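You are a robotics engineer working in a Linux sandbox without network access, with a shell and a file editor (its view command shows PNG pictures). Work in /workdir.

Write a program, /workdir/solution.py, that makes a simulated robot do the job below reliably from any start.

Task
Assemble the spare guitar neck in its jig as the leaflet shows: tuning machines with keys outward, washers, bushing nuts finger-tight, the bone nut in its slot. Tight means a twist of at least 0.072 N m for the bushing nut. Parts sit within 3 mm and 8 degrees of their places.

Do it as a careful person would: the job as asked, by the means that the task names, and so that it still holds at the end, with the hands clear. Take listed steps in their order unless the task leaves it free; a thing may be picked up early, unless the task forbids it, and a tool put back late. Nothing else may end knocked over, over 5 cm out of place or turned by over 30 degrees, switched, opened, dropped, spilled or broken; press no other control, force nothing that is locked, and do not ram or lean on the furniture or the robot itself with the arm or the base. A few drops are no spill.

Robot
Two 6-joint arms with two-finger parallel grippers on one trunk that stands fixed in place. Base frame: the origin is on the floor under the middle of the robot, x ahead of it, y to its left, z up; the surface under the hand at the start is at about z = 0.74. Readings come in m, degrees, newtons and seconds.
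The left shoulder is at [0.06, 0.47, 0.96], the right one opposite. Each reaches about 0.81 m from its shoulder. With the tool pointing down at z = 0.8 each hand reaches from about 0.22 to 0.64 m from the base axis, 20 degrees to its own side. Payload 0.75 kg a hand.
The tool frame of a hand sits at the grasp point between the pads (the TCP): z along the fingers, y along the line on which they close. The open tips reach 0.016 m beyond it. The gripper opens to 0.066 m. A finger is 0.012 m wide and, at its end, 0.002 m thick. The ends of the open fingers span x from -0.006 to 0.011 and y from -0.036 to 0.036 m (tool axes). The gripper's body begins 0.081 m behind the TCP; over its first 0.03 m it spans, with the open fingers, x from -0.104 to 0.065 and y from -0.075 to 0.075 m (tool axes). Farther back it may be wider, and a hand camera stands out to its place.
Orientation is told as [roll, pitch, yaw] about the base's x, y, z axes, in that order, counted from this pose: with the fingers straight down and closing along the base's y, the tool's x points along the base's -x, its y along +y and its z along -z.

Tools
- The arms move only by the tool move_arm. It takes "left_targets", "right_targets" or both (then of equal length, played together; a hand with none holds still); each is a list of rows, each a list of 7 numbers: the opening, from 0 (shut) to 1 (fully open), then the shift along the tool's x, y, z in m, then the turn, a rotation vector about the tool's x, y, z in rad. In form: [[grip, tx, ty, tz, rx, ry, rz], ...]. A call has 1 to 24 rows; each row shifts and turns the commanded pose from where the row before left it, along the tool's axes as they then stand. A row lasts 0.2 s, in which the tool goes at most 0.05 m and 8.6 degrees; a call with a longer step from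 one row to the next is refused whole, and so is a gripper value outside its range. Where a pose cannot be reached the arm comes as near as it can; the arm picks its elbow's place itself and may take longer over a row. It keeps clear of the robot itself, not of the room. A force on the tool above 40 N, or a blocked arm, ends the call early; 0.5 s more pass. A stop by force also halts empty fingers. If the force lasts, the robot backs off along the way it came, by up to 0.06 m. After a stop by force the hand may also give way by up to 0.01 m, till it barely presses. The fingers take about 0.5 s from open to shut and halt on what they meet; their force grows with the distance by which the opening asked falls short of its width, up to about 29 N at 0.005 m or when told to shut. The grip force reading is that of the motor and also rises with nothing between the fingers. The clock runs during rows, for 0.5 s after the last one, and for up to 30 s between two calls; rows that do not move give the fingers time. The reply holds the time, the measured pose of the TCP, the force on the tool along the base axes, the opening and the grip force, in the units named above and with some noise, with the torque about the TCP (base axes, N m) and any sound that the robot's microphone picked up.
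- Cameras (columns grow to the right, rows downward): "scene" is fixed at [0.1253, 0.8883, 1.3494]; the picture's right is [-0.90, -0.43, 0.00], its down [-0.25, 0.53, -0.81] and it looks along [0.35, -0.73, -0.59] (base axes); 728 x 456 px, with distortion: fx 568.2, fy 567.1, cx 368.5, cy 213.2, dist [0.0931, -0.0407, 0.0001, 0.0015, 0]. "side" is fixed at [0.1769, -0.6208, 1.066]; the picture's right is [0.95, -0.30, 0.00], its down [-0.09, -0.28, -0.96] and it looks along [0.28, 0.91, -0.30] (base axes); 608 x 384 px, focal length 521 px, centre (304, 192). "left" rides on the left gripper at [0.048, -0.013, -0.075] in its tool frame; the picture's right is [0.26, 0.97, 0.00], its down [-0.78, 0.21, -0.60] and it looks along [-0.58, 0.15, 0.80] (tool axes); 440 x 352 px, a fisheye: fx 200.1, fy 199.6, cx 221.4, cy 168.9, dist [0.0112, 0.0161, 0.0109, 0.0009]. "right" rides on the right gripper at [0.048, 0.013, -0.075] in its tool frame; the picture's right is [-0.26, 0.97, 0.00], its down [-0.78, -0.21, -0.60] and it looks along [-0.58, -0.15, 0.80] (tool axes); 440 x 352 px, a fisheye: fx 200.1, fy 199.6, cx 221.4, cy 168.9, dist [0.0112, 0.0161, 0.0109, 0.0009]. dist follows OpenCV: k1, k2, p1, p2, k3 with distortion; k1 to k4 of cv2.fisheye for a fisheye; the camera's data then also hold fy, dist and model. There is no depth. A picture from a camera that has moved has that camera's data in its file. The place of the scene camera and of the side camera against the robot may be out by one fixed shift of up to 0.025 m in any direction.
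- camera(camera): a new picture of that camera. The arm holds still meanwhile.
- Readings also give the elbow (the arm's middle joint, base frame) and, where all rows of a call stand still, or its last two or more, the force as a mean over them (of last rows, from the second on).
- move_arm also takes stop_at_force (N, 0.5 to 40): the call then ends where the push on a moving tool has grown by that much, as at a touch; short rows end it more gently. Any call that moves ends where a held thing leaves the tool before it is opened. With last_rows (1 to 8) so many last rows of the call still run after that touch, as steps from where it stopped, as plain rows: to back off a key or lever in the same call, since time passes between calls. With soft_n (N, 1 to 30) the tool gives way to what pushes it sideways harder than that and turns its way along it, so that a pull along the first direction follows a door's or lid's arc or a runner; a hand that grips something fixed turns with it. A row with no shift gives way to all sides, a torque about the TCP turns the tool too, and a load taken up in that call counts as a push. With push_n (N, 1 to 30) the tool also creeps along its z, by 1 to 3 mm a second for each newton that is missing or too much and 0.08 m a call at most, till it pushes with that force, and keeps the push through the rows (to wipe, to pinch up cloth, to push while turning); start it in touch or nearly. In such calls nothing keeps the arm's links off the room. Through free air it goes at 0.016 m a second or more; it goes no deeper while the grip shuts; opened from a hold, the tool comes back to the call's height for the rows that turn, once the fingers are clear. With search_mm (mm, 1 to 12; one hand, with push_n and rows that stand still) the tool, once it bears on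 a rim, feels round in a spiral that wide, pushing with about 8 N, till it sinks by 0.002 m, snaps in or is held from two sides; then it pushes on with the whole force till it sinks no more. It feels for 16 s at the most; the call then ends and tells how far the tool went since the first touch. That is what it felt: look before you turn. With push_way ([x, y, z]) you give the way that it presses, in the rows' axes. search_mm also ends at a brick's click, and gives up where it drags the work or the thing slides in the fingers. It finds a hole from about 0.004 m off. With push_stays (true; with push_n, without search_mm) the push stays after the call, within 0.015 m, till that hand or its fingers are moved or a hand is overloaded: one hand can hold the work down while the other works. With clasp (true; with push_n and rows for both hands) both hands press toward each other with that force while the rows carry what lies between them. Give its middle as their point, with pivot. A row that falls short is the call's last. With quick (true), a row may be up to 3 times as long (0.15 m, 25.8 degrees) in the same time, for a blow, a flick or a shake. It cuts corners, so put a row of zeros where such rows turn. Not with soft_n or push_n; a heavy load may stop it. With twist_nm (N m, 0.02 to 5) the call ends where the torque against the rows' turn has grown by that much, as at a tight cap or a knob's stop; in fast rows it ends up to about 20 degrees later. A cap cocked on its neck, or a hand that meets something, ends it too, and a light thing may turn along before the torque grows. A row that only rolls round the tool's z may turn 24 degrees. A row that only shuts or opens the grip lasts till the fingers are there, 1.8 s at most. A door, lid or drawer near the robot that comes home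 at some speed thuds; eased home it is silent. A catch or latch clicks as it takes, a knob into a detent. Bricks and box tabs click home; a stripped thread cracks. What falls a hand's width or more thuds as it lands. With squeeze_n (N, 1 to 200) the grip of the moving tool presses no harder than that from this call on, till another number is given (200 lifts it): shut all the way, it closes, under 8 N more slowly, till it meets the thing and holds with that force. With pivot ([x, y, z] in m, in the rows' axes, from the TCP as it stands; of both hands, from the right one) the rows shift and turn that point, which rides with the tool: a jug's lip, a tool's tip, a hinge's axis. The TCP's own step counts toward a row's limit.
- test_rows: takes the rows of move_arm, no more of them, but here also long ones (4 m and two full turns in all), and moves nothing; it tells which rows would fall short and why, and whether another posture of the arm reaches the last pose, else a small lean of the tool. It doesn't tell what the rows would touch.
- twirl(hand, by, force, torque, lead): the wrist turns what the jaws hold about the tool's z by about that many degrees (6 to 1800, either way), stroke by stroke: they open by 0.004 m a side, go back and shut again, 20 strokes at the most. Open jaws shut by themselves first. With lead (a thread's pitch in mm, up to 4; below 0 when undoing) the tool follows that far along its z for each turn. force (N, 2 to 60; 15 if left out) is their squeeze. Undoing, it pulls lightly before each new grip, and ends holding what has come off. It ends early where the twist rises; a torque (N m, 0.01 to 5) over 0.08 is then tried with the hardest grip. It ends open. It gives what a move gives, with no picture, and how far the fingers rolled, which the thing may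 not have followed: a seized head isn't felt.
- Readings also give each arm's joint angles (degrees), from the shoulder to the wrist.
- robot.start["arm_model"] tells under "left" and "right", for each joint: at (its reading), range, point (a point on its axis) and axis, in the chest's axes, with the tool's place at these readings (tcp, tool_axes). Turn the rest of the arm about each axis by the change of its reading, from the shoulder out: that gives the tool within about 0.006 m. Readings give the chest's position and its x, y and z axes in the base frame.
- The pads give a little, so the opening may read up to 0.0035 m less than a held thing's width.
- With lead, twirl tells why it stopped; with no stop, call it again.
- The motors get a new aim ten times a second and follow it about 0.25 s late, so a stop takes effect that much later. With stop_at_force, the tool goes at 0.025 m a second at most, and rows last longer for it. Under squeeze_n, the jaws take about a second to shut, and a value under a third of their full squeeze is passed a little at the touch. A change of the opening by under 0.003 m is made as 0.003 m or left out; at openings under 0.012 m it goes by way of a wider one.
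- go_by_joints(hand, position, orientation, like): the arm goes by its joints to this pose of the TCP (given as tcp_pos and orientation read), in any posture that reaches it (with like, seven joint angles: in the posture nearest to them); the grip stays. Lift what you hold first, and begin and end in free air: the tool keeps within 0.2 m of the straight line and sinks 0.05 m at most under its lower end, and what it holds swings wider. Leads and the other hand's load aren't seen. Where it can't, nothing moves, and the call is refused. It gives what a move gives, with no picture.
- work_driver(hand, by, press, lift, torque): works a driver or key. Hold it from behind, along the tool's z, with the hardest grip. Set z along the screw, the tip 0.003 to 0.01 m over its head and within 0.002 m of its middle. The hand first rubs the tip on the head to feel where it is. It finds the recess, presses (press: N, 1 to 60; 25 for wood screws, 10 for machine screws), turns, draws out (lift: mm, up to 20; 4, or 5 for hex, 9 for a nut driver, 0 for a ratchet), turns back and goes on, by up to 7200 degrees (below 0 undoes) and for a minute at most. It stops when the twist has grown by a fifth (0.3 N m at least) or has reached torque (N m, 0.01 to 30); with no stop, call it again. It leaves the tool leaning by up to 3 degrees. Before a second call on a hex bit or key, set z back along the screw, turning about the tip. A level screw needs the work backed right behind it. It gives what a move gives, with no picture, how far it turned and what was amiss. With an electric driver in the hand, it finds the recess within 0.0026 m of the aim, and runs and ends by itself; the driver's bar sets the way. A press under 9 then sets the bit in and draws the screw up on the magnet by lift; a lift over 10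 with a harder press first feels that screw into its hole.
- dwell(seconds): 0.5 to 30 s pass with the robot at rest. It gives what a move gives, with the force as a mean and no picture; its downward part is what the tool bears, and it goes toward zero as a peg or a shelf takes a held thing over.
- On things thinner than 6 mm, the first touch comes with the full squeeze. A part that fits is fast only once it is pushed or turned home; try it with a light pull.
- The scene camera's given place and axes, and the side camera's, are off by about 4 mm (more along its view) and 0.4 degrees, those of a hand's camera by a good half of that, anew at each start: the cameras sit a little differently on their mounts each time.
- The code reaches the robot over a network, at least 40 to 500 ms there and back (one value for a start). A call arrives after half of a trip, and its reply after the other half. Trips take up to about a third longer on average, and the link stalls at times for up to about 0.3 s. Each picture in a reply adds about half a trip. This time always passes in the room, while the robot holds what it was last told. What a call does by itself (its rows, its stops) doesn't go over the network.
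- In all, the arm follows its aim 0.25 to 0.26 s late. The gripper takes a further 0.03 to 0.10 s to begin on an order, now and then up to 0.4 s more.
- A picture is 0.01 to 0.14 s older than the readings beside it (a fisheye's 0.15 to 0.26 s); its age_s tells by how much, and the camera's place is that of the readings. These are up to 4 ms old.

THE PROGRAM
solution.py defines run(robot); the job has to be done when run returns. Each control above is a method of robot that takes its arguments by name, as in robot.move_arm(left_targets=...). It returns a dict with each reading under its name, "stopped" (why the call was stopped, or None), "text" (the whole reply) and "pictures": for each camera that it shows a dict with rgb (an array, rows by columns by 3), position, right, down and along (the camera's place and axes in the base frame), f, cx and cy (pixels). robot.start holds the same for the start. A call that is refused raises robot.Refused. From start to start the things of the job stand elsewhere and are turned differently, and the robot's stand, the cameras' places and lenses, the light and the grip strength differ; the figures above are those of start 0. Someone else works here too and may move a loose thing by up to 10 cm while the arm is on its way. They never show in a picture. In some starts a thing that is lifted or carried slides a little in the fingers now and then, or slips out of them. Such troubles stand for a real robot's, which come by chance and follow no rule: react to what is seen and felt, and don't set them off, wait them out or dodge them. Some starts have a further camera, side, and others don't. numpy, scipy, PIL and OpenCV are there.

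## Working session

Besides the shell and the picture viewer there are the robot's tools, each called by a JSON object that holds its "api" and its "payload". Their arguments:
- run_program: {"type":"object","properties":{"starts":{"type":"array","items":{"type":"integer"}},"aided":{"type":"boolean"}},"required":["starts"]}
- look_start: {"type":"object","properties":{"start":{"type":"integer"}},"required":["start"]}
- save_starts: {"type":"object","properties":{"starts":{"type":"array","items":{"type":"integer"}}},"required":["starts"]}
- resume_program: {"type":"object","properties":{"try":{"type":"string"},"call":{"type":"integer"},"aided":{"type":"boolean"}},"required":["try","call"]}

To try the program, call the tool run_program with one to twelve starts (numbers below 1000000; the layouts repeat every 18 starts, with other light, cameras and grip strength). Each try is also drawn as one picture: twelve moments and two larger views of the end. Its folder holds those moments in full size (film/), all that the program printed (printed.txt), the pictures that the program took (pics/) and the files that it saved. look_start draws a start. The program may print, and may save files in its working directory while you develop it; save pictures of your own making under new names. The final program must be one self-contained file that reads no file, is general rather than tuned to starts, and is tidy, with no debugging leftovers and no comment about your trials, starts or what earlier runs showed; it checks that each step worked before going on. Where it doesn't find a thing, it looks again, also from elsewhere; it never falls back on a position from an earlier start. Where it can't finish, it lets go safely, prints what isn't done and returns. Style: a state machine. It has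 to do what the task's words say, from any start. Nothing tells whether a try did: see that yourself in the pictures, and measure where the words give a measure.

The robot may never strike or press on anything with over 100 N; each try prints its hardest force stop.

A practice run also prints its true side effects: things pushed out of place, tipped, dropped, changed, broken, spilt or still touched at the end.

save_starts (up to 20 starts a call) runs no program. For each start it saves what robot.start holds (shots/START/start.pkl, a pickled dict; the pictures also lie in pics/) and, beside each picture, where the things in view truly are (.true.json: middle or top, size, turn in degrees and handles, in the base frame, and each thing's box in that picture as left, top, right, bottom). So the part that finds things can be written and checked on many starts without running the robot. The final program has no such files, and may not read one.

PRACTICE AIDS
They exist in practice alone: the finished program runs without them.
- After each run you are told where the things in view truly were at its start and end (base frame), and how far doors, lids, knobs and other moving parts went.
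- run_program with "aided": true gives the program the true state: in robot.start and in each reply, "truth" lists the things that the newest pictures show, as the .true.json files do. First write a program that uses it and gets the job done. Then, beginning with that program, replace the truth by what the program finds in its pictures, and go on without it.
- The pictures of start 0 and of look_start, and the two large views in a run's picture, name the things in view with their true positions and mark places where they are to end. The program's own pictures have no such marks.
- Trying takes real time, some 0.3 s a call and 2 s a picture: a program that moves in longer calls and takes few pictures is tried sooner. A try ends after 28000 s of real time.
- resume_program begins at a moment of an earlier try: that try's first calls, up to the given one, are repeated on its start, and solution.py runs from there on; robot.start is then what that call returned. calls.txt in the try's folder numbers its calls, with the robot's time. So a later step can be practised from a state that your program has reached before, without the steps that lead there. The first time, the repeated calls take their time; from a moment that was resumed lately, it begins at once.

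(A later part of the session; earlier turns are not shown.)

```bash
cd /workdir; cat src/a_geometry.py src/b_kit.py
```

```text
"""Assemble the spare guitar neck in its jig.

Lengths are in millimetres and poses are 4 x 4 matrices. The world frame is the jig's: its origin lies on the
table under the middle of the pocket plate, y points to the heel's cradle and z up.
"""
import itertools

import cv2
import numpy as np
from scipy.spatial.transform import Rotation

X, Y, Z = np.eye(3)


class Trouble(Exception):
    """A step did not work out; it may be tried again."""


# ---------------------------------------------------------------- poses

def shift(x=0.0, y=0.0, z=0.0):
    pose = np.eye(4)
    pose[:3, 3] = x, y, z
    return pose


def turn(axis, degrees):
    pose = np.eye(4)
    pose[:3, :3] = cv2.Rodrigues(np.radians(degrees) * np.asarray(axis, float))[0]
    return pose


def inverse(pose):
    result = np.eye(4)
    result[:3, :3] = pose[:3, :3].T
    result[:3, 3] = -pose[:3, 3] @ pose[:3, :3]
    return result


def carry(pose, points):
    return np.asarray(points, float) @ pose[:3, :3].T + pose[:3, 3]


def nudge(pose, step):
    """Shift a pose and turn it about its own origin; the six numbers are along the outer axes."""
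    result = pose.copy()
    result[:3, :3] = cv2.Rodrigues(np.asarray(step[3:], float))[0] @ pose[:3, :3]
    result[:3, 3] += step[:3]
    return result


def step_between(start, end):
    """The step with which nudge takes start to end."""
    return np.r_[end[:3, 3] - start[:3, 3], Rotation.from_matrix(end[:3, :3] @ start[:3, :3].T).as_rotvec()]


def heading(pose):
    return np.degrees(np.arctan2(pose[1, 0], pose[0, 0]))


def tilt_of(pose):
    return np.degrees(np.arccos(np.clip(pose[2, 2], -1, 1)))


def wrap(degrees, period=360.0):
    return (degrees + period / 2) % period - period / 2


def upright(x, y, z, yaw=0.0):
    return shift(x, y, z) @ turn(Z, yaw)


def pointing(yaw, lean):
    """A tool that points down and, by lean degrees, toward yaw. The fingers close across that way."""
    return turn(Z, yaw) @ turn(Y, 180 - lean)


def norm(vectors):
    return np.linalg.norm(vectors, axis=-1)


# ---------------------------------------------------------------- pictures

class Picture:
    """One picture with its lens and the pose of its camera."""

    def __init__(self, data):
        self.image = np.asarray(data['rgb'], np.float32)
        self.focal = np.array([data['f'], data.get('fy', data['f'])])
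        self.centre = np.array([data['cx'], data['cy']]) - 0.5
        self.fisheye = data.get('model') == 'fisheye'
        self.distortion = data.get('dist', [0.0] * 5)
        self.pose = shift(*1000 * np.array(data['position']))
        self.pose[:3, :3] = Rotation.from_matrix(np.array([data['right'], data['down'], data['along']]).T).as_matrix()
        rows, columns = np.indices(self.image.shape[:2])
        self.clear = np.hypot(columns - self.centre[0], rows - self.centre[1]) < (
            1.11 * self.focal[0] if self.fisheye else np.inf)
        self.gain = self._gain()

    @property
    def eye(self):
        return self.pose[:3, 3]

    def _gain(self):
        """Logarithm of the exposure and colour cast, read off the pale table."""
        pixels = self.image[::3, ::3].reshape(-1, 3)
        logs = np.log(pixels + 8)
        warmth, light = logs[:, 0] - logs[:, 2], logs.mean(1)
        pale = (light > np.percentile(light, 60)) & (warmth > -0.1) & (warmth < 0.42) & (pixels.max(1) < 250)
        if pale.sum() < 100:
            return np.zeros(3)
        pale &= (warmth >= np.percentile(warmth[pale], 30)) & (light >= np.percentile(light[pale], 30))
        return np.median(logs[pale], 0) - COLOURS['table']

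    def _bend(self, angle):
        k, square = self.distortion, angle * angle
        return 1 + square * (k[0] + square * (k[1] + square * (k[2] + square * k[3])))

    def project(self, points, pose=None):
        pose = self.pose if pose is None else pose
        local = (np.asarray(points, float) - pose[:3, 3]) @ pose[:3, :3]
        if self.fisheye:
            radius = norm(local[..., :2]) + 1e-9
            angle = np.arctan2(radius, local[..., 2])
            return local[..., :2] * (angle * self._bend(angle) / radius)[..., None] * self.focal + self.centre
        flat = np.clip(local[..., :2] / np.maximum(local[..., 2:], 1e-6), -1, 1)
        square = (flat * flat).sum(-1, keepdims=True)
        return flat * (1 + square * (self.distortion[0] + square * self.distortion[1])) * self.focal + self.centre

    def rays(self, pixels):
        """Directions of sight through pixels of a hand's camera."""
        flat = (np.asarray(pixels, float) - self.centre) / self.focal
        radius = norm(flat) + 1e-9
        angle = radius
        for _ in range(5):
            angle = radius / self._bend(np.minimum(angle, 1.5))
        local = np.concatenate([flat * (np.sin(angle) / radius)[..., None], np.cos(angle)[..., None]], -1)
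        return local @ self.pose[:3, :3].T

    def on_level(self, pixels, height):
        rays = self.rays(pixels)
        return self.eye + rays * ((height - self.eye[2]) / rays[..., 2:])

    def read(self, pixels):
        """Colours at pixels, in an array of their shape."""
        flat = np.asarray(pixels, np.float32).reshape(-1, 2)
        padded = np.resize(flat, (-(-len(flat) // 512), 512, 2))
        colours = cv2.remap(self.image, padded, None, cv2.INTER_CUBIC, borderMode=cv2.BORDER_REPLICATE)
        return np.maximum(colours.reshape(-1, 3)[:len(flat)], 0).reshape(np.shape(pixels)[:-1] + (3,))

    def balance(self, colours):
        """Logarithms of colours, freed from exposure and cast."""
        return np.log(colours + 8) - self.gain

    def shows(self, pixels, border=3):
        height, width = self.clear.shape
        columns, rows = np.rint(pixels[..., 0]).astype(int), np.rint(pixels[..., 1]).astype(int)
        inside = (columns >= border) & (columns < width - border) & (rows >= border) & (rows < height - border)
        return inside & self.clear[np.clip(rows, 0, height - 1), np.clip(columns, 0, width - 1)]

    def gradient(self, points, normals, pose=None):
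        """How far the image of each point goes along its normal for a step of one mm along x, y and z."""
        pixels = self.project(points, pose)
        return np.stack([((self.project(points + 0.01 * axis, pose) - pixels) * normals).sum(-1) * 100
                         for axis in (X, Y, Z)], -1)


def colour_distance(logs, expected):
    """Squared distance of balanced colours, which forgives shade more than hue."""
    difference = logs - expected
    shade = difference.mean(-1)
    return ((difference - shade[..., None]) ** 2).sum(-1) / 0.16 ** 2 + (shade / 0.55) ** 2


def summit(values, index):
    """Where, between the samples, the peak near index lies in each row of values."""
    rows = np.arange(len(index))
    before, peak, after = values[rows, index - 1], values[rows, index], values[rows, index + 1]
    return index + np.clip(0.5 * (before - after) / np.minimum(before - 2 * peak + after, -1e-6), -1, 1)


# ---------------------------------------------------------------- the kit's shapes

COLOURS = {name: np.log(np.array(rgb) + 8.0) for name, rgb in dict(
    table=(215, 205, 180), jig=(135, 90, 60), board=(180, 120, 65), plate=(58, 84, 138), maple=(238, 192, 118),
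    rosewood=(78, 52, 46), felt=(36, 92, 52), hole=(60, 52, 48), plank=(125, 85, 45)).items()}

POSTS = [(x, y) for x in (23.0, -23.0) for y in (40.0, 0.0, -40.0)]
PLATE_TOP, POCKET_FLOOR, POCKET_HALF = 22.0, 19.0, 10.3
BOARD_TOP = 7.7
REST_TOP = 22.0
HEAD_THICKNESS = 12.8
NECK_SEATED = shift(z=29.4)


def rectangle(x0, x1, y0, y1):
    return np.array([[x0, y0], [x1, y0], [x1, y1], [x0, y1]], float)


def circle(radius, count=12):
    angles = np.arange(count) * 2 * np.pi / count
    return radius * np.c_[np.cos(angles), np.sin(angles)]


class Prism:
    """An upright convex prism; a pit is one that is cut into the top of its host."""

    def __init__(self, outline, bottom, top, material, edges='', host=None):
        self.outline, self.bottom, self.top = np.asarray(outline, float), bottom, top
        self.material, self.host = material, host
        sides = np.roll(self.outline, -1, 0) - self.outline
        walls = np.c_[sides[:, 1], -sides[:, 0], np.zeros(len(sides))] / norm(sides)[:, None]
        self.normals = np.r_[[Z, -Z], walls]
        self.levels = np.r_[top, -bottom, (walls[:, :2] * self.outline).sum(1)]
        self.upper, self.lower = (np.c_[self.outline, np.full(len(sides), level)] for level in (top, bottom))
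        pairs = {'t': (self.upper, np.roll(self.upper, -1, 0)), 'b': (self.lower, np.roll(self.lower, -1, 0)),
                 'v': (self.lower, self.upper)}
        self.edges = [edge for kind in edges for edge in zip(*pairs[kind])]

    def crossing(self, eye, rays):
        """Distance and face at which each ray enters, and the same where it leaves."""
        slope = rays @ self.normals.T
        distance = (self.levels - self.normals @ eye) / np.where(np.abs(slope) < 1e-12, 1e-12, slope)
        entries, exits = np.where(slope < 0, distance, -np.inf), np.where(slope >= 0, distance, np.inf)
        return entries.max(1), entries.argmax(1), exits.min(1), exits.argmin(1)


class Body:
    """A rigid thing made of prisms, with points strewn along the edges by which it is tracked."""

    def __init__(self, prisms):
        self.prisms, self.pose = prisms, np.eye(4)
        points, ways = [np.zeros((0, 3))], [np.zeros((0, 3))]
        for start, end in (edge for prism in prisms for edge in prism.edges):
            count = int(np.ceil(norm(end - start)))
            points.append(start + (end - start) * (np.arange(count)[:, None] + 0.5) / count)
            ways.append(np.tile((end - start) / count, (count, 1)))
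        self.points, self.ways = np.concatenate(points), np.concatenate(ways)


def make_jig():
    plate = Prism(rectangle(-40, 40, -62, 62), 10, PLATE_TOP, 'plate', 'tbv')
    pocket = rectangle(-POCKET_HALF, POCKET_HALF, -POCKET_HALF, POCKET_HALF)
    return Body([Prism(rectangle(-42, 42, -79.8, 582.2), 0, 10, 'jig', 'tbv'), plate,
                 Prism(rectangle(-40, 40, 511, 560.5), 10, 29.4, 'felt', 'tbv'),
                 Prism(rectangle(-40, -32.7, 511, 560.5), 29.4, 42.6, 'jig', 'tbv'),
                 Prism(rectangle(32.7, 40, 511, 560.5), 29.4, 42.6, 'jig', 'tbv')]
                + [Prism(pocket + post, POCKET_FLOOR, PLATE_TOP, 'plate', 'tb', plate) for post in POSTS])


def make_board():
    return Body([Prism(rectangle(-40, 40, -145, 145), 0, BOARD_TOP, 'board', 'tbv')])


def make_neck():
    """The neck's origin lies under the headstock, in the middle of its six holes."""
    half = [(25.5, -83.4), (38.2, -66.2), (38.2, 57.3), (21.8, 89.8)]
    head = Prism([(0, -90.2)] + half + [(-x, y) for x, y in half[::-1]], 0, HEAD_THICKNESS, 'maple', 'tb')
    fretboard = [(21, 100.2), (27.7, 570.7), (-27.7, 570.7), (-21, 100.2)]
    return Body([head, Prism(fretboard, 19, 23.5, 'rosewood', 't'), Prism(fretboard, 6, 19, 'maple')]
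                + [Prism(circle(4.78) + post, 0, HEAD_THICKNESS, 'hole', 't', head) for post in POSTS])


def make_rest():
    return Body([Prism(rectangle(-33, 33, 60, 87), 0, REST_TOP, 'felt'),
                 Prism(rectangle(-33, 33, 510, 540), 0, REST_TOP, 'felt'),
                 Prism(rectangle(-21, 21, 85, 515), 0, 6, 'plank')])


def trace(bodies, eye, rays):
    """Number of the face that each ray meets (0 for the table), its colour and its distance."""
    distance = np.where(rays[:, 2] < -1e-3, eye[2] / np.maximum(-rays[:, 2], 1e-3), np.inf)
    face, colour = np.zeros(len(rays), int), np.tile(COLOURS['table'], (len(rays), 1))
    numbers = {}
    for body in bodies:
        local_eye, local_rays = carry(inverse(body.pose), eye), rays @ body.pose[:3, :3]
        for prism in body.prisms:
            numbers[prism] = number = 32 * (len(numbers) + 1)
            if prism.host is None:
                near, entry, far, _ = prism.crossing(local_eye, local_rays)
                met = (near < far) & (near > 0) & (near < distance)
                distance[met], face[met] = near[met], number + entry[met]
                colour[met] = COLOURS[prism.material] - 0.45 * (entry[met, None] > 0)
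            else:
                over = np.flatnonzero(face == numbers[prism.host])
                near, entry, far, way_out = prism.crossing(local_eye, local_rays[over])
                met = (near < far) & (entry == 0)
                face[over[met]] = number + way_out[met] * (prism.material != 'hole')
                colour[over[met]] = COLOURS[prism.material] - 0.2 - 0.6 * (way_out[met, None] > 1)
    return face, colour, distance


def visible_edges(picture, bodies, spacing=5.0, room=3.0):
    """Points on the bodies' edges that the picture should show well, with the colours on either side."""
    points = np.concatenate([carry(body.pose, body.points) for body in bodies])
    ways = np.concatenate([body.ways @ body.pose[:3, :3].T for body in bodies])
    owner = np.concatenate([np.full(len(body.points), index) for index, body in enumerate(bodies)])
    pixels = picture.project(points)
    along = picture.project(points + ways) - pixels
    length = norm(along) + 1e-9
    chosen = np.diff(np.floor(np.cumsum(np.minimum(length, spacing)) / spacing), prepend=-1) > 0
    chosen &= picture.shows(pixels, 5)
    points, owner, pixels = points[chosen], owner[chosen], pixels[chosen]
    normals = along[chosen, ::-1] / length[chosen, None] * [-1, 1]
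    across = np.array([-room, -room / 2, -0.15, 0.15, room / 2, room])
    rays = picture.rays(pixels[:, None] + across[:, None] * normals[:, None]).reshape(-1, 3)
    face, colour, distance = trace(bodies, picture.eye, rays)
    face, colour, distance = face.reshape(-1, 6), colour.reshape(-1, 6, 3), distance.reshape(-1, 6)
    good = (face[:, :3] == face[:, 2:3]).all(1) & (face[:, 3:] == face[:, 3:4]).all(1) & (face[:, 2] != face[:, 3])
    good &= np.abs(colour[:, 1] - colour[:, 4]).max(1) > 0.1
    good &= np.abs(distance[:, 2:4].min(1) - norm(points - picture.eye)) < 5
    return points[good], owner[good], pixels[good], normals[good], colour[good, 1], colour[good, 4]


def match_edges(picture, pixels, normals, before, after, reach):
    """How far along its normal each edge is found, and how much that is to be trusted."""
    across = np.arange(-reach - 3, reach + 3.01, 0.5)
    line = pixels[:, None] + across[:, None] * normals[:, None]
    sideways = 1.5 * (normals[:, ::-1] * [1, -1])[:, None]
    profile = (picture.read(line - sideways) + picture.read(line) + picture.read(line + sideways)) / 3
    logs = picture.balance(profile)

    def mean(values, offsets):
        return sum(values[:, 6 + offset:len(across) - 6 + offset] for offset in offsets) / len(offsets)

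    first, second = mean(logs, (-5, -4, -3)), mean(logs, (3, 4, 5))
    likeness = np.exp(-0.25 * (colour_distance(first, before[:, None]) + colour_distance(second, after[:, None])))
    change = (after - before)[:, None]
    likeness *= np.clip(((second - first) * change).sum(2) / (change ** 2).sum(2) / 0.6, 0, 1)
    way = np.exp(after) - np.exp(before)
    slope = ((mean(profile, (1, 2)) - mean(profile, (-2, -1))) * (way / norm(way)[:, None])[:, None]).sum(2)
    inner, places = slope[:, 1:-1], across[7:-7]
    peaks = (inner > slope[:, :-2]) & (inner >= slope[:, 2:]) & (inner > 4)
    score = peaks * likeness[:, 1:-1] * np.sqrt(np.maximum(inner, 0)) * np.exp(-0.5 * (places / (0.8 * reach)) ** 2)
    best, rows = score.argmax(1) + 1, np.arange(len(pixels))
    trust = np.minimum(1, 2 * likeness[rows, best]) * np.clip(slope[rows, best] / 25, 0.1, 1)
    trust *= (score.max(1) > 0) & (likeness[rows, best] > 0.12)
    return across[6] + 0.5 * summit(slope, best), trust


def align(picture, bodies, covariance):
    """Move the camera and the bodies, whose steps have this covariance, till their edges lie on the picture's.

    Returns the steps, the information that the picture gave on them and the share of each body's edges that fit.
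    """
    starts = [picture.pose] + [body.pose for body in bodies]
    prior = np.linalg.inv(covariance + 1e-12 * np.eye(len(covariance)))
    steps, reach, rounds = np.zeros(len(prior)), None, 0
    while rounds < 2:
        points, owner, pixels, normals, before, after = visible_edges(picture, bodies)
        if len(points) < 12:
            return steps, 0 * prior, [(0, 0)] * len(bodies)
        slope = picture.gradient(points, normals)
        jacobian = np.hstack([-slope, -np.cross(points - picture.eye, slope)]
                             + [np.c_[slope, np.cross(points - body.pose[:3, 3], slope)] * (owner == index)[:, None]
                                for index, body in enumerate(bodies)])
        spread = np.percentile(np.sqrt(((jacobian @ covariance) * jacobian).sum(1)), 90)
        reach = np.clip(round(3 * spread), 3, 30) if reach is None else max(round(0.6 * reach), 3)
        rounds += reach == 3
        found, trust = match_edges(picture, pixels, normals, before, after, reach)
        change = np.zeros(len(prior))
        for scale in np.geomspace(reach, max(0.5, reach / 6), 8):
            weights = trust / (1 + ((found - jacobian @ change) / scale) ** 2) ** 2 / scale ** 2
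            information = jacobian.T @ (jacobian * weights[:, None])
            change = np.linalg.solve(information + prior, jacobian.T @ (weights * found) - prior @ steps)
        steps = steps + change
        for index, thing in enumerate([picture] + bodies):
            thing.pose = nudge(starts[index], steps[6 * index:6 * index + 6])
    fits = (trust > 0) & (np.abs(found - jacobian @ change) < 0.8)
    return steps, information, [(fits[owner == index].sum(), (owner == index).sum()) for index in range(len(bodies))]


def search_body(picture, body, yaws, area, cell=4.0):
    """Slide and turn the colours of the body's top faces over the picture: score and pose of the best place."""
    grid = np.stack(np.meshgrid(np.arange(area[0], area[1], cell), np.arange(area[2], area[3], cell), [0.0],
                                indexing='ij'), -1)[:, :, 0]
    solids = sorted((prism for prism in body.prisms if prism.host is None and prism.edges), key=lambda p: p.top)
    layers = []
    for height, material in [(-body.pose[2, 3], 'table')] + [(prism.top, prism.material) for prism in solids]:
        pixels = picture.project(grid + (body.pose[2, 3] + height) * Z)
        likeness = np.exp(-0.25 * colour_distance(picture.balance(picture.read(pixels)), COLOURS[material]))
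        layers.append(np.where(picture.shows(pixels), likeness, 0.3).astype(np.float32))
    corners = np.concatenate([prism.upper for prism in solids])
    middle = (corners.min(0) + corners.max(0)) / 2 * [1, 1, 0]
    best = (-1.0, None)
    for yaw in yaws:
        pose = turn(Z, yaw) @ shift(*-middle)
        half = np.ceil(np.abs(carry(pose, corners)[:, :2]).max(0) / cell).astype(int) + 4
        labels = np.zeros(2 * half + 1, np.uint8)
        for index, prism in enumerate(solids):
            outline = np.rint(16 * (carry(pose, prism.upper)[:, :2] / cell + half)[:, ::-1]).astype(np.int32)
            cv2.fillConvexPoly(labels, outline, index + 1, shift=4)
        masks = [(labels == 0) & (cv2.dilate(labels, np.ones((7, 7))) > 0)]
        masks += [labels == index + 1 for index in range(len(solids))]
        shares = np.sqrt([mask.sum() for mask in masks])
        score = 1.0
        for layer, mask, share in zip(layers, masks, shares):
            mean = cv2.filter2D(layer, -1, mask.astype(np.float32) / max(share ** 2, 1), borderType=cv2.BORDER_CONSTANT)
            score = score * (mean + 0.02) ** (share / shares.sum())
        if score.max() > best[0]:
            place = grid[np.unravel_index(score.argmax(), score.shape)]
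            best = (float(score.max()), shift(place[0], place[1], body.pose[2, 3]) @ pose)
    return best
```

```bash
cd /workdir; cat src/c_hand.py src/d_arm.py
```

```text
# ---------------------------------------------------------------- the arms' and hands' build

SIDES = {'left': -1, 'right': 1}
UPPER_ARM, FOREARM, HAND_LENGTH = np.array([60.0, 0.0, 300.0]), 300.0, 199.5
JOINT_RANGE = np.radians([(-170, 170), (-100, 66), (20, 170), (-170, 170), (15, 120), (-168, 168)])
FULL_OPENING = 66.0
TIP_Z, TIP_X = 15.8, (-1.5, 8.3)
TIP = np.array([np.mean(TIP_X), 0.0, TIP_Z])
DOWN = pointing(0, 0)


def shoulder(side):
    return np.array([60.0, -470.0 * SIDES[side], 960.0])


def links(side, joints):
    """Poses of the six links in the base frame, each with its origin on its joint's axis."""
    angles = np.degrees(joints)
    frames = [shift(*shoulder(side)) @ turn(Z, angles[0])]
    for offset, axis, angle in zip((0 * Z, UPPER_ARM, FOREARM * Z, 0 * Z, 0 * Z), (Y, Y, Z, Y, Z), angles[1:]):
        frames.append(frames[-1] @ shift(*offset) @ turn(axis, angle))
    return frames


def forward(side, joints):
    return links(side, joints)[-1] @ shift(z=HAND_LENGTH)


def backward(side, pose):
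    """Joint angles for a tool pose in the base frame, with the arm stretched out where it is too far."""
    wrist = pose[:3, 3] - HAND_LENGTH * pose[:3, 2] - shoulder(side)
    upper, crook = norm(UPPER_ARM), np.arctan2(UPPER_ARM[0], UPPER_ARM[2])
    bend = np.arccos(np.clip((wrist @ wrist - upper ** 2 - FOREARM ** 2) / (2 * upper * FOREARM), -1, 1))
    swing = np.arctan2(wrist[1], wrist[0])
    lift = np.arctan2(norm(wrist[:2]), wrist[2]) - np.arctan2(FOREARM * np.sin(bend), upper + FOREARM * np.cos(bend))
    rest = (turn(Z, np.degrees(swing)) @ turn(Y, np.degrees(lift + bend)))[:3, :3].T @ pose[:3, :3]
    return np.array([swing, lift - crook, bend + crook, np.arctan2(rest[1, 2], rest[0, 2]),
                     np.arccos(np.clip(rest[2, 2], -1, 1)), np.arctan2(rest[2, 1], -rest[2, 0])])


def weight_torques(side, joints):
    """What the arm's own weight puts on each joint, in N m."""
    frames = links(side, joints)
    masses = [(1, 0.8, 0.65 * UPPER_ARM), (2, 0.75, 0.55 * FOREARM * Z), (5, 0.9, np.array([-10.0, 0, 80]))]
    torques = np.zeros(6)
    for link, mass, centre in masses:
        place = carry(frames[link], centre)
        for joint in range(1, link + 1):
            lever, axis = place - frames[joint][:3, 3], frames[joint][:3, 2 if joint in (3, 5) else 1]
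            torques[joint] += 9.81e-3 * mass * (lever[0] * axis[1] - lever[1] * axis[0])
    return torques


def finger_point(sign, opening, depth, front, outer):
    """A point on one of a finger's four long edges, depth behind its tip, in tool axes."""
    depth = np.asarray(depth, float)
    x = TIP_X[1] + 0.197 * depth if front else TIP_X[0] - 0.36 * depth
    y = opening / 2 + (2 + 0.44 * depth if outer else 0.1 * depth)
    return np.stack([x, sign * y, TIP_Z - depth], -1)


def finger_outline(opening):
    """Points and directions along the fingers' outline as the hand's own camera sees it."""
    points, ways = [], []
    share = np.linspace(0.12, 0.88, 12)[:, None]
    for sign in (-1, 1):
        for start, end in ((finger_point(sign, opening, 0, True, False), finger_point(sign, opening, 0, False, False)),
                           finger_point(sign, opening, (0, 45), False, False),
                           finger_point(sign, opening, (0, 22), True, True)):
            points.append(start + (end - start) * share)
            ways.append(np.tile((end - start) / norm(end - start), (len(share), 1)))
    return np.concatenate(points), np.concatenate(ways)


def hide_fingers(picture, tool, opening):
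    """Mark the part of a hand's picture that its own fingers cover."""
    covered = np.zeros(picture.clear.shape, np.uint8)
    for sign in (-1, 1):
        wedge = np.concatenate([finger_point(sign, opening, np.linspace(0, 100, 12), front, outer)
                                for front in (True, False) for outer in (True, False)])
        knuckle = [(x, sign * (opening / 2 + y), z) for x, z in ((20, -32), (24, -40), (24, -90)) for y in (4, 18, 30)]
        for points in (wedge[wedge[:, 2] > -35], wedge[wedge[:, 2] < -25], knuckle):
            pixels = np.rint(picture.project(carry(tool, points))).astype(np.int32)
            cv2.fillConvexPoly(covered, cv2.convexHull(pixels), 1)
    picture.clear &= cv2.dilate(covered, np.ones((5, 5))) == 0


def hand_points(side, opening):
    """Points on the outside of the hand, in tool axes, and the room that each needs."""
    depths = np.r_[0:16:2, 16:100:5]
    points = [finger_point(sign, opening, depths, front, outer) * share
              + finger_point(sign, opening, depths, not front, outer) * (1 - share)
              for sign in (-1, 1) for outer in (True, False) for front, share in ((True, 1), (True, 0.5), (False, 1))]
    lens = 13 * SIDES[side]
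    for x, y, z in (((20, 30), (-opening / 2 - 32, opening / 2 + 32), (-60, -30)), ((-25, 25), (-75, 75), (-125, -81)),
                    ((-104, -55), (-24, 24), (-125, -81)), ((33, 65), (lens - 17, lens + 17), (-105, -70))):
        ticks = [np.linspace(low, high, int((high - low) / 9) + 2) for low, high in (x, y, z)]
        box = np.stack(np.meshgrid(*ticks), -1).reshape(-1, 3)
        points.append(box[((box == box.min(0)) | (box == box.max(0))).any(1)])
    points = np.concatenate(points)
    return points, np.clip((TIP_Z - points[:, 2]) / 12, 0, 6)


# ---------------------------------------------------------------- where the hands truly are

class Calibration:
    """Kalman filter for the errors of both arms and for the poses of the things that are tracked.

    Each arm has offsets and sag at its joints, a shifted base, a shifted camera and a small local error, which
    fades as the arm goes away from where it last took a picture.
    """

    OFFSET, SAG, BASE, MOUNT, LOCAL = (slice(6 * index, 6 * index + 6) for index in range(5))
    SPREAD = np.r_[np.radians([0.4, 0.7, 0.7, 1.2, 2.5, 3.5]), np.radians([1e-3, 0.05, 0.1, 0.5, 0.5, 0.5]),
                   6, 3, 3, np.radians([0.3, 0.3, 0.3]), 2.5, 2.5, 2.5, np.radians([0.25, 0.25, 0.25]),
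                   0.35, 0.35, 0.35, np.radians([0.09, 0.09, 0.09])]

    def __init__(self, start, bodies):
        self.bodies, self.base = bodies, shift(z=-740)
        self.errors = {side: np.zeros(30) for side in SIDES}
        self.rows = {'left': slice(0, 30), 'right': slice(30, 60)}
        self.last_look = {side: np.zeros(6) for side in SIDES}
        self.mounts = {side: inverse(read_pose(start, side)) @ Picture(start['pictures'][side]).pose for side in SIDES}
        self.covariance = np.diag(np.r_[self.SPREAD, self.SPREAD, np.zeros(6 * len(bodies))] ** 2)

    def set_origin(self, origin):
        """Make a roughly known pose the origin of the world."""
        self.base = inverse(origin) @ self.base
        for axis, spread in ((0, 30), (1, 30), (2, 5), (5, np.radians(5))):
            common = np.zeros(len(self.covariance))
            for side in SIDES:
                step = spread * np.eye(6)[axis]
                common[self.rows[side]][self.BASE] = step + np.r_[np.cross(step[3:], self._root(side)[:3, 3]), 0, 0, 0]
            self.covariance += np.outer(common, common)

    def loosen(self, body, spread):
        """Forget what was learnt of a body's pose; it is now known to this spread in mm and degrees."""
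        rows = 60 + 6 * self.bodies.index(body) + np.arange(6)
        self.covariance[rows], self.covariance[:, rows] = 0, 0
        self.covariance[rows, rows] = np.r_[spread[:3], np.radians(spread[3:])] ** 2

    def shoulder(self, side):
        return self._root(side)[:3, 3] + self.errors[side][self.BASE][:3]

    def _root(self, side):
        return self.base @ shift(*shoulder(side))

    def _stand(self, side, errors):
        return nudge(self._root(side), errors[self.BASE]) @ shift(*-shoulder(side))

    def _fading(self, side, joints):
        return np.exp(-norm(joints - self.last_look[side]) / 0.6)

    def tool(self, side, joints, errors=None, torques=None):
        """True pose of the tool when the joints read thus."""
        errors = self.errors[side] if errors is None else errors
        torques = weight_torques(side, joints) if torques is None else torques
        true_joints = joints + errors[self.OFFSET] + errors[self.SAG] * torques
        return nudge(self._stand(side, errors) @ forward(side, true_joints),
                     errors[self.LOCAL] * self._fading(side, joints))

    def joints(self, side, pose, exact=True):
        """What the joints read when the tool truly has this pose."""
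        errors = self.errors[side]
        to_base = inverse(self._stand(side, errors))
        joints = backward(side, to_base @ pose) - errors[self.OFFSET]
        if exact:
            sag = errors[self.SAG] * weight_torques(side, joints)
            local = errors[self.LOCAL] * self._fading(side, joints - sag)
            joints = backward(side, to_base @ nudge(pose, -local)) - errors[self.OFFSET] - sag
        return joints

    def mount(self, side, errors=None):
        return nudge(self.mounts[side], (self.errors[side] if errors is None else errors)[self.MOUNT])

    def camera(self, side, joints, errors=None, torques=None):
        return self.tool(side, joints, errors, torques) @ self.mount(side, errors)

    def _camera_jacobian(self, side, joints):
        torques = weight_torques(side, joints)
        now = self.camera(side, joints, None, torques)
        jacobian = np.zeros((6, len(self.covariance)))
        for index, step in enumerate(np.diag(1e-3 * self.SPREAD)):
            moved = self.camera(side, joints, self.errors[side] + step, torques)
            jacobian[:, self.rows[side].start + index] = step_between(now, moved) / step[index]
        return jacobian

    def _correct(self, change):
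        for side in SIDES:
            self.errors[side] = self.errors[side] + change[self.rows[side]]

    def _sharpen(self, jacobian, information):
        across = self.covariance @ jacobian.T
        gain = np.linalg.solve(np.eye(len(jacobian)) + information @ jacobian @ across, information)
        self.covariance = self.covariance - across @ gain @ across.T
        self.covariance = (self.covariance + self.covariance.T) / 2

    def _arrive(self, side, joints, strain):
        """Let the local error fade on the way to a new picture; strain widens it for a loaded arm."""
        rows = np.arange(len(self.covariance))[self.rows[side]][self.LOCAL]
        fading = 0.0 if strain > 1 else 0.97 * self._fading(side, joints)
        self.errors[side][self.LOCAL] *= fading
        self.covariance[rows] *= fading
        self.covariance[:, rows] *= fading
        self.covariance[rows, rows] += (1 - fading ** 2) * (strain * self.SPREAD[self.LOCAL]) ** 2
        self.last_look[side] = joints

    def absorb_points(self, side, joints, picture, points, pixels, spread):
        """Learn from points of the world that are seen at these pixels."""
        self._arrive(side, joints, 1)
        camera = self._camera_jacobian(side, joints)
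        picture.pose = self.camera(side, joints)
        slopes = np.concatenate([picture.gradient(points, axis) for axis in np.eye(2)])
        levers = np.tile(points - picture.eye, (2, 1))
        jacobian = -np.c_[slopes, np.cross(levers, slopes)] @ camera
        self._sharpen(jacobian, np.eye(len(jacobian)) / spread ** 2)
        self._correct(self.covariance @ jacobian.T @ (pixels - picture.project(points)).T.ravel() / spread ** 2)
        picture.pose = self.camera(side, joints)

    def absorb_edges(self, side, joints, picture, bodies, strain=1.0):
        """Learn from the edges of these bodies in a hand's picture. Returns how many fit and were due, by body."""
        self._arrive(side, joints, strain)
        identity = np.eye(len(self.covariance))
        jacobian = np.concatenate([self._camera_jacobian(side, joints)]
                                  + [identity[60 + 6 * self.bodies.index(body):][:6] for body in bodies])
        covariance = jacobian @ self.covariance @ jacobian.T + 1e-12 * np.eye(len(jacobian))
        picture.pose, starts = self.camera(side, joints), [body.pose for body in bodies]
        steps, information, fits = align(picture, bodies, covariance)
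        fitting, due = np.sum(fits, 0)
        if fitting < max(25, 0.35 * due):
            for body, start in zip(bodies, starts):
                body.pose = start
            picture.pose = self.camera(side, joints)
            return {}
        gain = self.covariance @ jacobian.T @ np.linalg.inv(covariance)
        self._correct(gain @ steps)
        for _ in range(2):
            self._correct(gain[:, :6] @ step_between(self.camera(side, joints), picture.pose))
        self._sharpen(jacobian, information / 4)
        return dict(zip(bodies, fits))

    def absorb_fingers(self, side, views):
        """Learn how the camera sits against the fingers from pictures of them: (picture, opening) pairs."""
        mount, prior = self.mount(side), np.diag(self.SPREAD[self.MOUNT] ** -2.0)
        steps = np.zeros(6)
        for reach in (12, 8, 5, 3, 2, 2):
            pose, rows, found = nudge(mount, steps), [], []
            for picture, opening in views:
                points, ways = finger_outline(opening)
                pixels = picture.project(points, pose)
                along = picture.project(points + 0.1 * ways, pose) - pixels
                normals = along[:, ::-1] * [-1, 1] / norm(along)[:, None]
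                across = np.arange(-reach - 1, reach + 1.01, 0.25)
                light = picture.read(pixels[:, None] + across[:, None] * normals[:, None]).mean(2)
                slope = np.abs(light[:, 6:] - light[:, :-6]) * (np.minimum(light[:, 6:], light[:, :-6]) < 110)
                best = slope[:, 1:-1].argmax(1) + 1
                sharp = slope.max(1) > 45
                gradient = picture.gradient(points, normals, pose)
                rows.append(-np.c_[gradient, np.cross(points - pose[:3, 3], gradient)][sharp])
                found.append((across[3] + 0.25 * summit(slope, best))[sharp])
            rows, found, change = np.concatenate(rows), np.concatenate(found), np.zeros(6)
            for scale in np.geomspace(reach, reach / 5, 6):
                weights = 1 / (1 + ((found - rows @ change) / scale) ** 2) ** 2 / scale ** 2
                information = rows.T @ (rows * weights[:, None])
                change = np.linalg.solve(information + prior, rows.T @ (weights * found) - prior @ steps)
            steps = steps + change
        if (np.abs(found - rows @ change) < 0.5).sum() < 40 * len(views):
            return False
        jacobian = np.eye(len(self.covariance))[self.rows[side]][self.MOUNT]
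        across = self.covariance @ jacobian.T
        self._correct(across @ np.linalg.solve(jacobian @ across, steps))
        self._sharpen(jacobian, information / 4)
        return True


def read_pose(reply, side):
    pose = shift(*1000 * np.array(reply[side + '_tcp_pos']))
    pose[:3, :3] = Rotation.from_euler('xyz', reply[side + '_orientation'], degrees=True).as_matrix() @ DOWN[:3, :3]
    return pose


# ---------------------------------------------------------------- moving an arm

SAFE_HEIGHT = 80.0
LONGEST_REACH = 597.0
ROW_SHIFT, ROW_TURN = 42.0, np.radians(7.8)


class Friction:
    """How far each joint comes to rest from its command, by its load and the way it last went; learnt as it goes."""

    def __init__(self):
        self.terms = np.radians([(0, 0, -0.28, 0), (0, 0.14, -0.28, -0.058), (0, 0.14, -0.3, -0.058),
                                 (0, 0.7, -0.2, 0), (0, 0.7, -0.22, 0), (0, 0.7, -0.35, 0)])
        spreads = np.radians([(0.1, 0, 0.1, 0)] + [(0.2, 0.02, 0.15, 0.015)] * 2 + [(0.1, 0.3, 0.1, 0.1)] * 3)
        self.covariance = np.array([np.diag(spread ** 2) for spread in spreads])

    @staticmethod
    def _features(torques, ways):
        return np.c_[np.ones(6), torques, ways, ways * np.abs(torques)]

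    def lag(self, torques, ways):
        return (self.terms * self._features(torques, ways)).sum(1)

    def learn(self, torques, ways, lag, moved):
        surprise = np.clip(lag - self.lag(torques, ways), -0.006, 0.006)
        for joint, features in enumerate(self._features(torques, ways)):
            if moved[joint]:
                covariance = self.covariance[joint] + np.diag(np.radians([0.02, 0, 0.01, 0]) ** 2)
                gain = covariance @ features / (features @ covariance @ features + np.radians(0.08) ** 2)
                self.terms[joint] += gain * surprise[joint]
                self.covariance[joint] = covariance - np.outer(gain, features @ covariance)


class Arm:
    """One arm, moved by the true pose of its tool in the world."""

    SLACK = np.radians([0.02, 0.02, 0.04, 0.12, 0.1, 0.2])
    RAMP = np.radians([0.3, 0.3, 0.5, 0.6, 0.6, 1.0])

    def __init__(self, robot, side, calibration):
        self.robot, self.side, self.calibration = robot, side, calibration
        self.friction, self.ways = Friction(), np.zeros(6)
        self.command, self.grip = read_pose(robot.start, side), 1.0
        self.load_depth, self.calls = 0.0, 0
        self._note(robot.start)

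    def _note(self, reply):
        self.reply = reply
        self.joints = backward(self.side, read_pose(reply, self.side))
        self.opening = 1000 * reply[self.side + '_gripper_width']
        self.grip_force = reply[self.side + '_gripper_force']

    @property
    def pose(self):
        return self.calibration.tool(self.side, self.joints)

    def reaches(self, pose, margin=0.0):
        joints = self.calibration.joints(self.side, pose, exact=False)
        return bool((joints > JOINT_RANGE[:, 0] + margin).all() and (joints < JOINT_RANGE[:, 1] - margin).all()
                    and self.stretch(pose) <= LONGEST_REACH)

    def stretch(self, pose):
        """Distance from the shoulder to the wrist."""
        return norm(pose[:3, 3] - HAND_LENGTH * pose[:3, 2] - self.calibration.shoulder(self.side))

    def bearing(self, point):
        """Direction from the shoulder to a point, seen from above."""
        way = np.asarray(point)[:2] - self.calibration.shoulder(self.side)[:2]
        return np.degrees(np.arctan2(way[1], way[0]))

    def within_reach(self, pose):
        """The pose, drawn toward the shoulder as far as the arm's length asks."""
        excess = max(self.stretch(pose) - LONGEST_REACH, 0.0)
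        way = pose[:3, 3] - HAND_LENGTH * pose[:3, 2] - self.calibration.shoulder(self.side)
        return shift(*-1.05 * excess * way[:2] / norm(way[:2])) @ pose

    def rows_to(self, commands, opening=None):
        """Rows that take the command through these joint angles, split where a step is too long."""
        self.grip = self.grip if opening is None else opening / FULL_OPENING
        rows = []
        for joints in commands:
            start, goal = backward(self.side, self.command), forward(self.side, joints)
            step = step_between(self.command, goal)
            count = int(max(norm(step[:3]) / ROW_SHIFT, norm(step[3:]) / ROW_TURN)) + 1
            for index in range(1, count + 1):
                pose = goal if index == count else forward(self.side, start + (joints - start) * index / count)
                step = step_between(np.eye(4), inverse(self.command) @ pose)
                rows.append([self.grip, *map(float, step[:3] / 1000), *map(float, step[3:])])
                self.command = pose
        return rows

    def still(self, count):
        return [[self.grip, 0.0, 0.0, 0.0, 0.0, 0.0, 0.0]] * count

    def send(self, rows, **options):
        for first in range(0, len(rows), 24):
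            self.calls += 1
            self._note(self.robot.move_arm(**{self.side + '_targets': rows[first:first + 24]}, **options))
            if self.reply['stopped']:
                self.anchor(read_pose(self.reply, self.side))
                raise Trouble(f'the {self.side} arm was stopped: {self.reply["stopped"]}')

    def anchor(self, command):
        """Give the robot the command in absolute terms, so that both sides agree on it."""
        angles = Rotation.from_matrix(command[:3, :3] @ DOWN[:3, :3].T).as_euler('xyz', degrees=True)
        self._note(self.robot.go_by_joints(hand=self.side, position=[float(value) for value in command[:3, 3] / 1000],
                                           orientation=[float(angle) for angle in angles]))
        self.command, self.calls = command, 0

    def commands_for(self, path):
        """Commands under which the joints, with their sag and friction, read as on this path."""
        torques = weight_torques(self.side, self.joints)
        rest = self.joints - backward(self.side, self.command) - self.friction.lag(torques, self.ways)
        held, commands = self.joints.copy(), []
        for joints in path:
            change = joints - held
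            moving = (np.abs(change) > self.SLACK) | (change * self.ways > 0) & (rest == 0)
            self.ways = np.where(moving, np.sign(change), self.ways)
            held, rest = np.where(moving, joints, held), np.where(moving, 0.0, rest)
            commands.append(held - self.friction.lag(weight_torques(self.side, held), self.ways) - rest)
        return commands

    def follow(self, path, opening=None, free=True, pause=1):
        """Take the joints along a path. A move through free air teaches the friction."""
        before = self.joints
        self.send(self.rows_to(self.commands_for(path), opening) + self.still(pause))
        if free:
            self.friction.learn(weight_torques(self.side, self.joints), self.ways,
                                self.joints - backward(self.side, self.command),
                                (self.joints - before) * self.ways > 3 * self.SLACK)

    def line(self, start, end, pace=30.0):
        """Joint angles along a straight line between two poses, pace mm apart at the most."""
        step = step_between(start, end)
        count = int(max(norm(step[:3]) / pace, norm(step[3:]) / np.radians(pace / 4.5))) + 1
        return [self.calibration.joints(self.side, self.within_reach(nudge(start, step * index / count)))
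                for index in range(1, count + 1)]

    def eased(self, path):
        """The path with a slow end, which makes the joints come to rest alike each time."""
        change = path[-1] - (path[-2] if len(path) > 1 else self.joints)
        ramp = np.clip(change, -self.RAMP, self.RAMP)
        return path[:-1] + [path[-1] - ramp * share for share in (1, 2 / 3, 1 / 3, 0)]

    def slide(self, pose, opening=None, pace=30.0, free=True):
        self.follow(self.eased(self.line(self.pose, pose, pace)), opening, free)

    def settle(self, pose, tolerance=0.5, tries=4):
        """Correct the pose by the readings till the fingertips are within tolerance, seen from above."""
        for _ in range(tries):
            miss = carry(pose, TIP) - carry(self.pose, TIP)
            if norm(miss * [1, 1, 0.6]) < tolerance:
                break
            self.slide(pose)

    def aloft(self, pose):
        """The pose, raised till the hand and its load pass over everything on the table."""
        lowest = carry(pose, hand_points(self.side, self.opening)[0])[:, 2].min()
        lowest = min(lowest, carry(pose, TIP)[2] - self.load_depth)
        return self.within_reach(shift(z=max(SAFE_HEIGHT - lowest, 0.0)) @ pose)

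    def travel(self, pose, opening=None, pace=36.0):
        """Go up, across at a safe height and down to a pose."""
        if self.calls > 12 and norm(self.aloft(self.pose)[:3, 3] - self.pose[:3, 3]) < 1:
            self.anchor(self.command)
        start, end = self.aloft(self.pose), self.aloft(pose)
        path = self.line(self.pose, start, pace) if start[2, 3] > self.pose[2, 3] + 1 else []
        first, last = (self.calibration.joints(self.side, each) for each in (start, end))
        count = int(max(norm(end[:3, 3] - start[:3, 3]) / pace, np.abs(last - first).max() / np.radians(pace / 5))) + 1
        for index in range(1, count + 1):
            between = self.calibration.tool(self.side, first + (last - first) * index / count)
            path.append(self.calibration.joints(self.side, self.aloft(between)))
        if end[2, 3] > pose[2, 3] + 1:
            path += self.line(end, pose, pace * 0.6)
        self.follow(self.eased(path), opening)

    def set_opening(self, opening, **options):
        self.grip = opening / FULL_OPENING
        self.send(self.still(3), **options)

    def picture(self):
        picture = Picture(self.robot.camera(camera=self.side)['pictures'][self.side])
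        picture.pose = self.calibration.camera(self.side, self.joints)
        hide_fingers(picture, self.pose, self.opening)
        return picture
```

```bash
cd /workdir; cat exp/hooks.py exp/e1.py
```

```text
# ---- development hooks (not part of the final program)
import pickle, traceback
LOG=[]; TAG=['']
np.set_printoptions(precision=2,suppress=True,linewidth=200)
def _slim(r): return {k:v for k,v in r.items() if k not in('text','pictures','arm_model')}
class Spy:
    def __init__(s,robot): s._r=robot; s.start=robot.start; s.Refused=robot.Refused; s.n=0; s.clock=0; s.truth=robot.start.get('truth'); LOG.append(dict(kind='start',reply={k:v for k,v in robot.start.items() if k!='text'}))
    def __getattr__(s,name):
        f=getattr(s._r,name)
        def call(**kw):
            r=f(**kw); s.n+=1; s.clock=r.get('clock',s.clock); s.truth=r.get('truth') or s.truth
            e=dict(kind=name,n=s.n,args=kw,reply=_slim(r),tag=TAG[0],clock=s.clock)
            if name=='camera': e['data']=r['pictures'][kw['camera']]
            elif r.get('stopped') or set(kw)&{'push_n','search_mm','twist_nm'} or name not in('move_arm','go_by_joints') or 'sound' in r.get('text',''): e['text']=r.get('text')
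            LOG.append(e); return r
        return call
_pic=Arm.picture
def _picture(self):
    p=_pic(self); LOG[-1].update(side=self.side,joints=self.joints,opening=self.opening,live=p); return p
Arm.picture=_picture
_send=Arm.send
def _send2(self,rows,**kw):
    try: _send(self,rows,**kw)
    finally: LOG[-1].update(side=self.side,command=self.command,joints=self.joints,ways=self.ways.copy(),pose=self.pose)
Arm.send=_send2
def save_log():
    for e in LOG:
        if 'live' in e:
            p=e.pop('live'); e['pose']=p.pose; e['clear']=np.packbits(p.clear)
    pickle.dump(LOG,open('log.pkl','wb'))
def note(**kw): LOG.append(dict(kind='note',tag=TAG[0],**kw))
_real_run=globals().get('run')
def run(robot):
    try: (globals().get('experiment') or _real_run)(Spy(robot))
    except BaseException: traceback.print_exc(); print(traceback.format_exc())
    finally: save_log()
def boot(robot):
    jig,board,neck,rest=make_jig(),make_board(),make_neck(),make_rest(); neck.pose=shift(115.9,0,22); board.pose=shift(-134.1,35); rest.pose=shift(115.9,0,0)
    bodies=[jig,board,neck,rest]; cal=Calibration(robot.start,bodies)
    arms={s:Arm(robot,s,cal) for s in SIDES}
    p=Picture(robot.start['pictures']['scene']); p.pose=cal.base@p.pose
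    sc,T=search_body(p,jig,np.arange(-180,180,4),(100,900,-500,700)); sc,T=search_body(p,jig,heading(T)+np.arange(-3,3.1,.5),(100,900,-500,700))
    print('jig',round(sc,2),T[:2,3],heading(T)); cal.set_origin(T)
    cal.loosen(board,[3,3,.01,.01,.01,.3]); cal.loosen(neck,[3,3,.01,.01,.01,.3])
    for s,a in arms.items(): a.anchor(a.command)
    return cal,arms,bodies
def look(a,bodies,strain=1):
    p=a.picture(); before=p.pose; f=a.calibration.absorb_edges(a.side,a.joints,p,bodies,strain)
    d=step_between(before,p.pose); p.report='%s %s %s'%(d[:3],np.degrees(d[3:]),[tuple(map(int,v)) for v in f.values()]); return p
def park(a):
    a.travel(a.calibration.base@shift(300,-380*SIDES[a.side],960)@pointing(20*SIDES[a.side],0))
def first_look(a,bodies,y):
    cal=a.calibration; jig=bodies[0]
    a.travel(a.within_reach(shift(-10,y,200)@pointing(0,0))); TAG[0]='first'
    p=a.picture(); a.set_opening(20); p2=a.picture(); o2=a.opening; a.set_opening(66)
    print('fingers',cal.absorb_fingers(a.side,[(p,a.opening),(p2,o2)]),cal.errors[a.side][18:21],np.degrees(cal.errors[a.side][21:24]))
    p.pose=cal.camera(a.side,a.joints)
    sc,T=search_body(p,jig,np.arange(-10,10.1,1),(-150,150,-200,700))
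    pts=np.array([[x,yy,15.] for x in(-40,40) for yy in(-60,y+150)]); cal.absorb_points(a.side,a.joints,p,pts,p.project(carry(T,pts)),4.)
    f=cal.absorb_edges(a.side,a.joints,p,bodies); print('first',a.side,round(sc,2),T[:2,3],round(heading(T),1),[tuple(map(int,v)) for v in f.values()])
def view(a,x,y,yaw,lean,h=200):
    T=pointing(yaw,lean); m=a.calibration.mount(a.side); c=(T@m)[:3,3]
    return a.within_reach(shift(*(np.array([x,y,h])-c))@T)
def survey(cal,arms,bodies,verbose=True):
    L,R=arms['left'],arms['right']; pics=[]
    park(L); first_look(R,bodies,0); TAG[0]='survey'
    for x,y,yaw,lean in [(-160,-10,0,-10),(-160,-200,25,-5),(-20,-200,30,10),(-10,-90,60,10),(-110,-60,90,0)]:
        R.travel(view(R,x,y,yaw,lean)); p=look(R,bodies); pics.append(p)
        if verbose: print('R',p.report)
    park(R); first_look(L,bodies,110); TAG[0]='survey'
    for x,y,yaw,lean in [(-150,130,-20,-5),(-160,310,0,-12),(-160,500,10,-12),(-10,480,0,0),(-10,320,-20,5),(-20,170,-35,15),(-110,190,-90,0)]:
        L.travel(view(L,x,y,yaw,lean)); p=look(L,bodies); pics.append(p)
        if verbose: print('L',p.report)
    return pics
```

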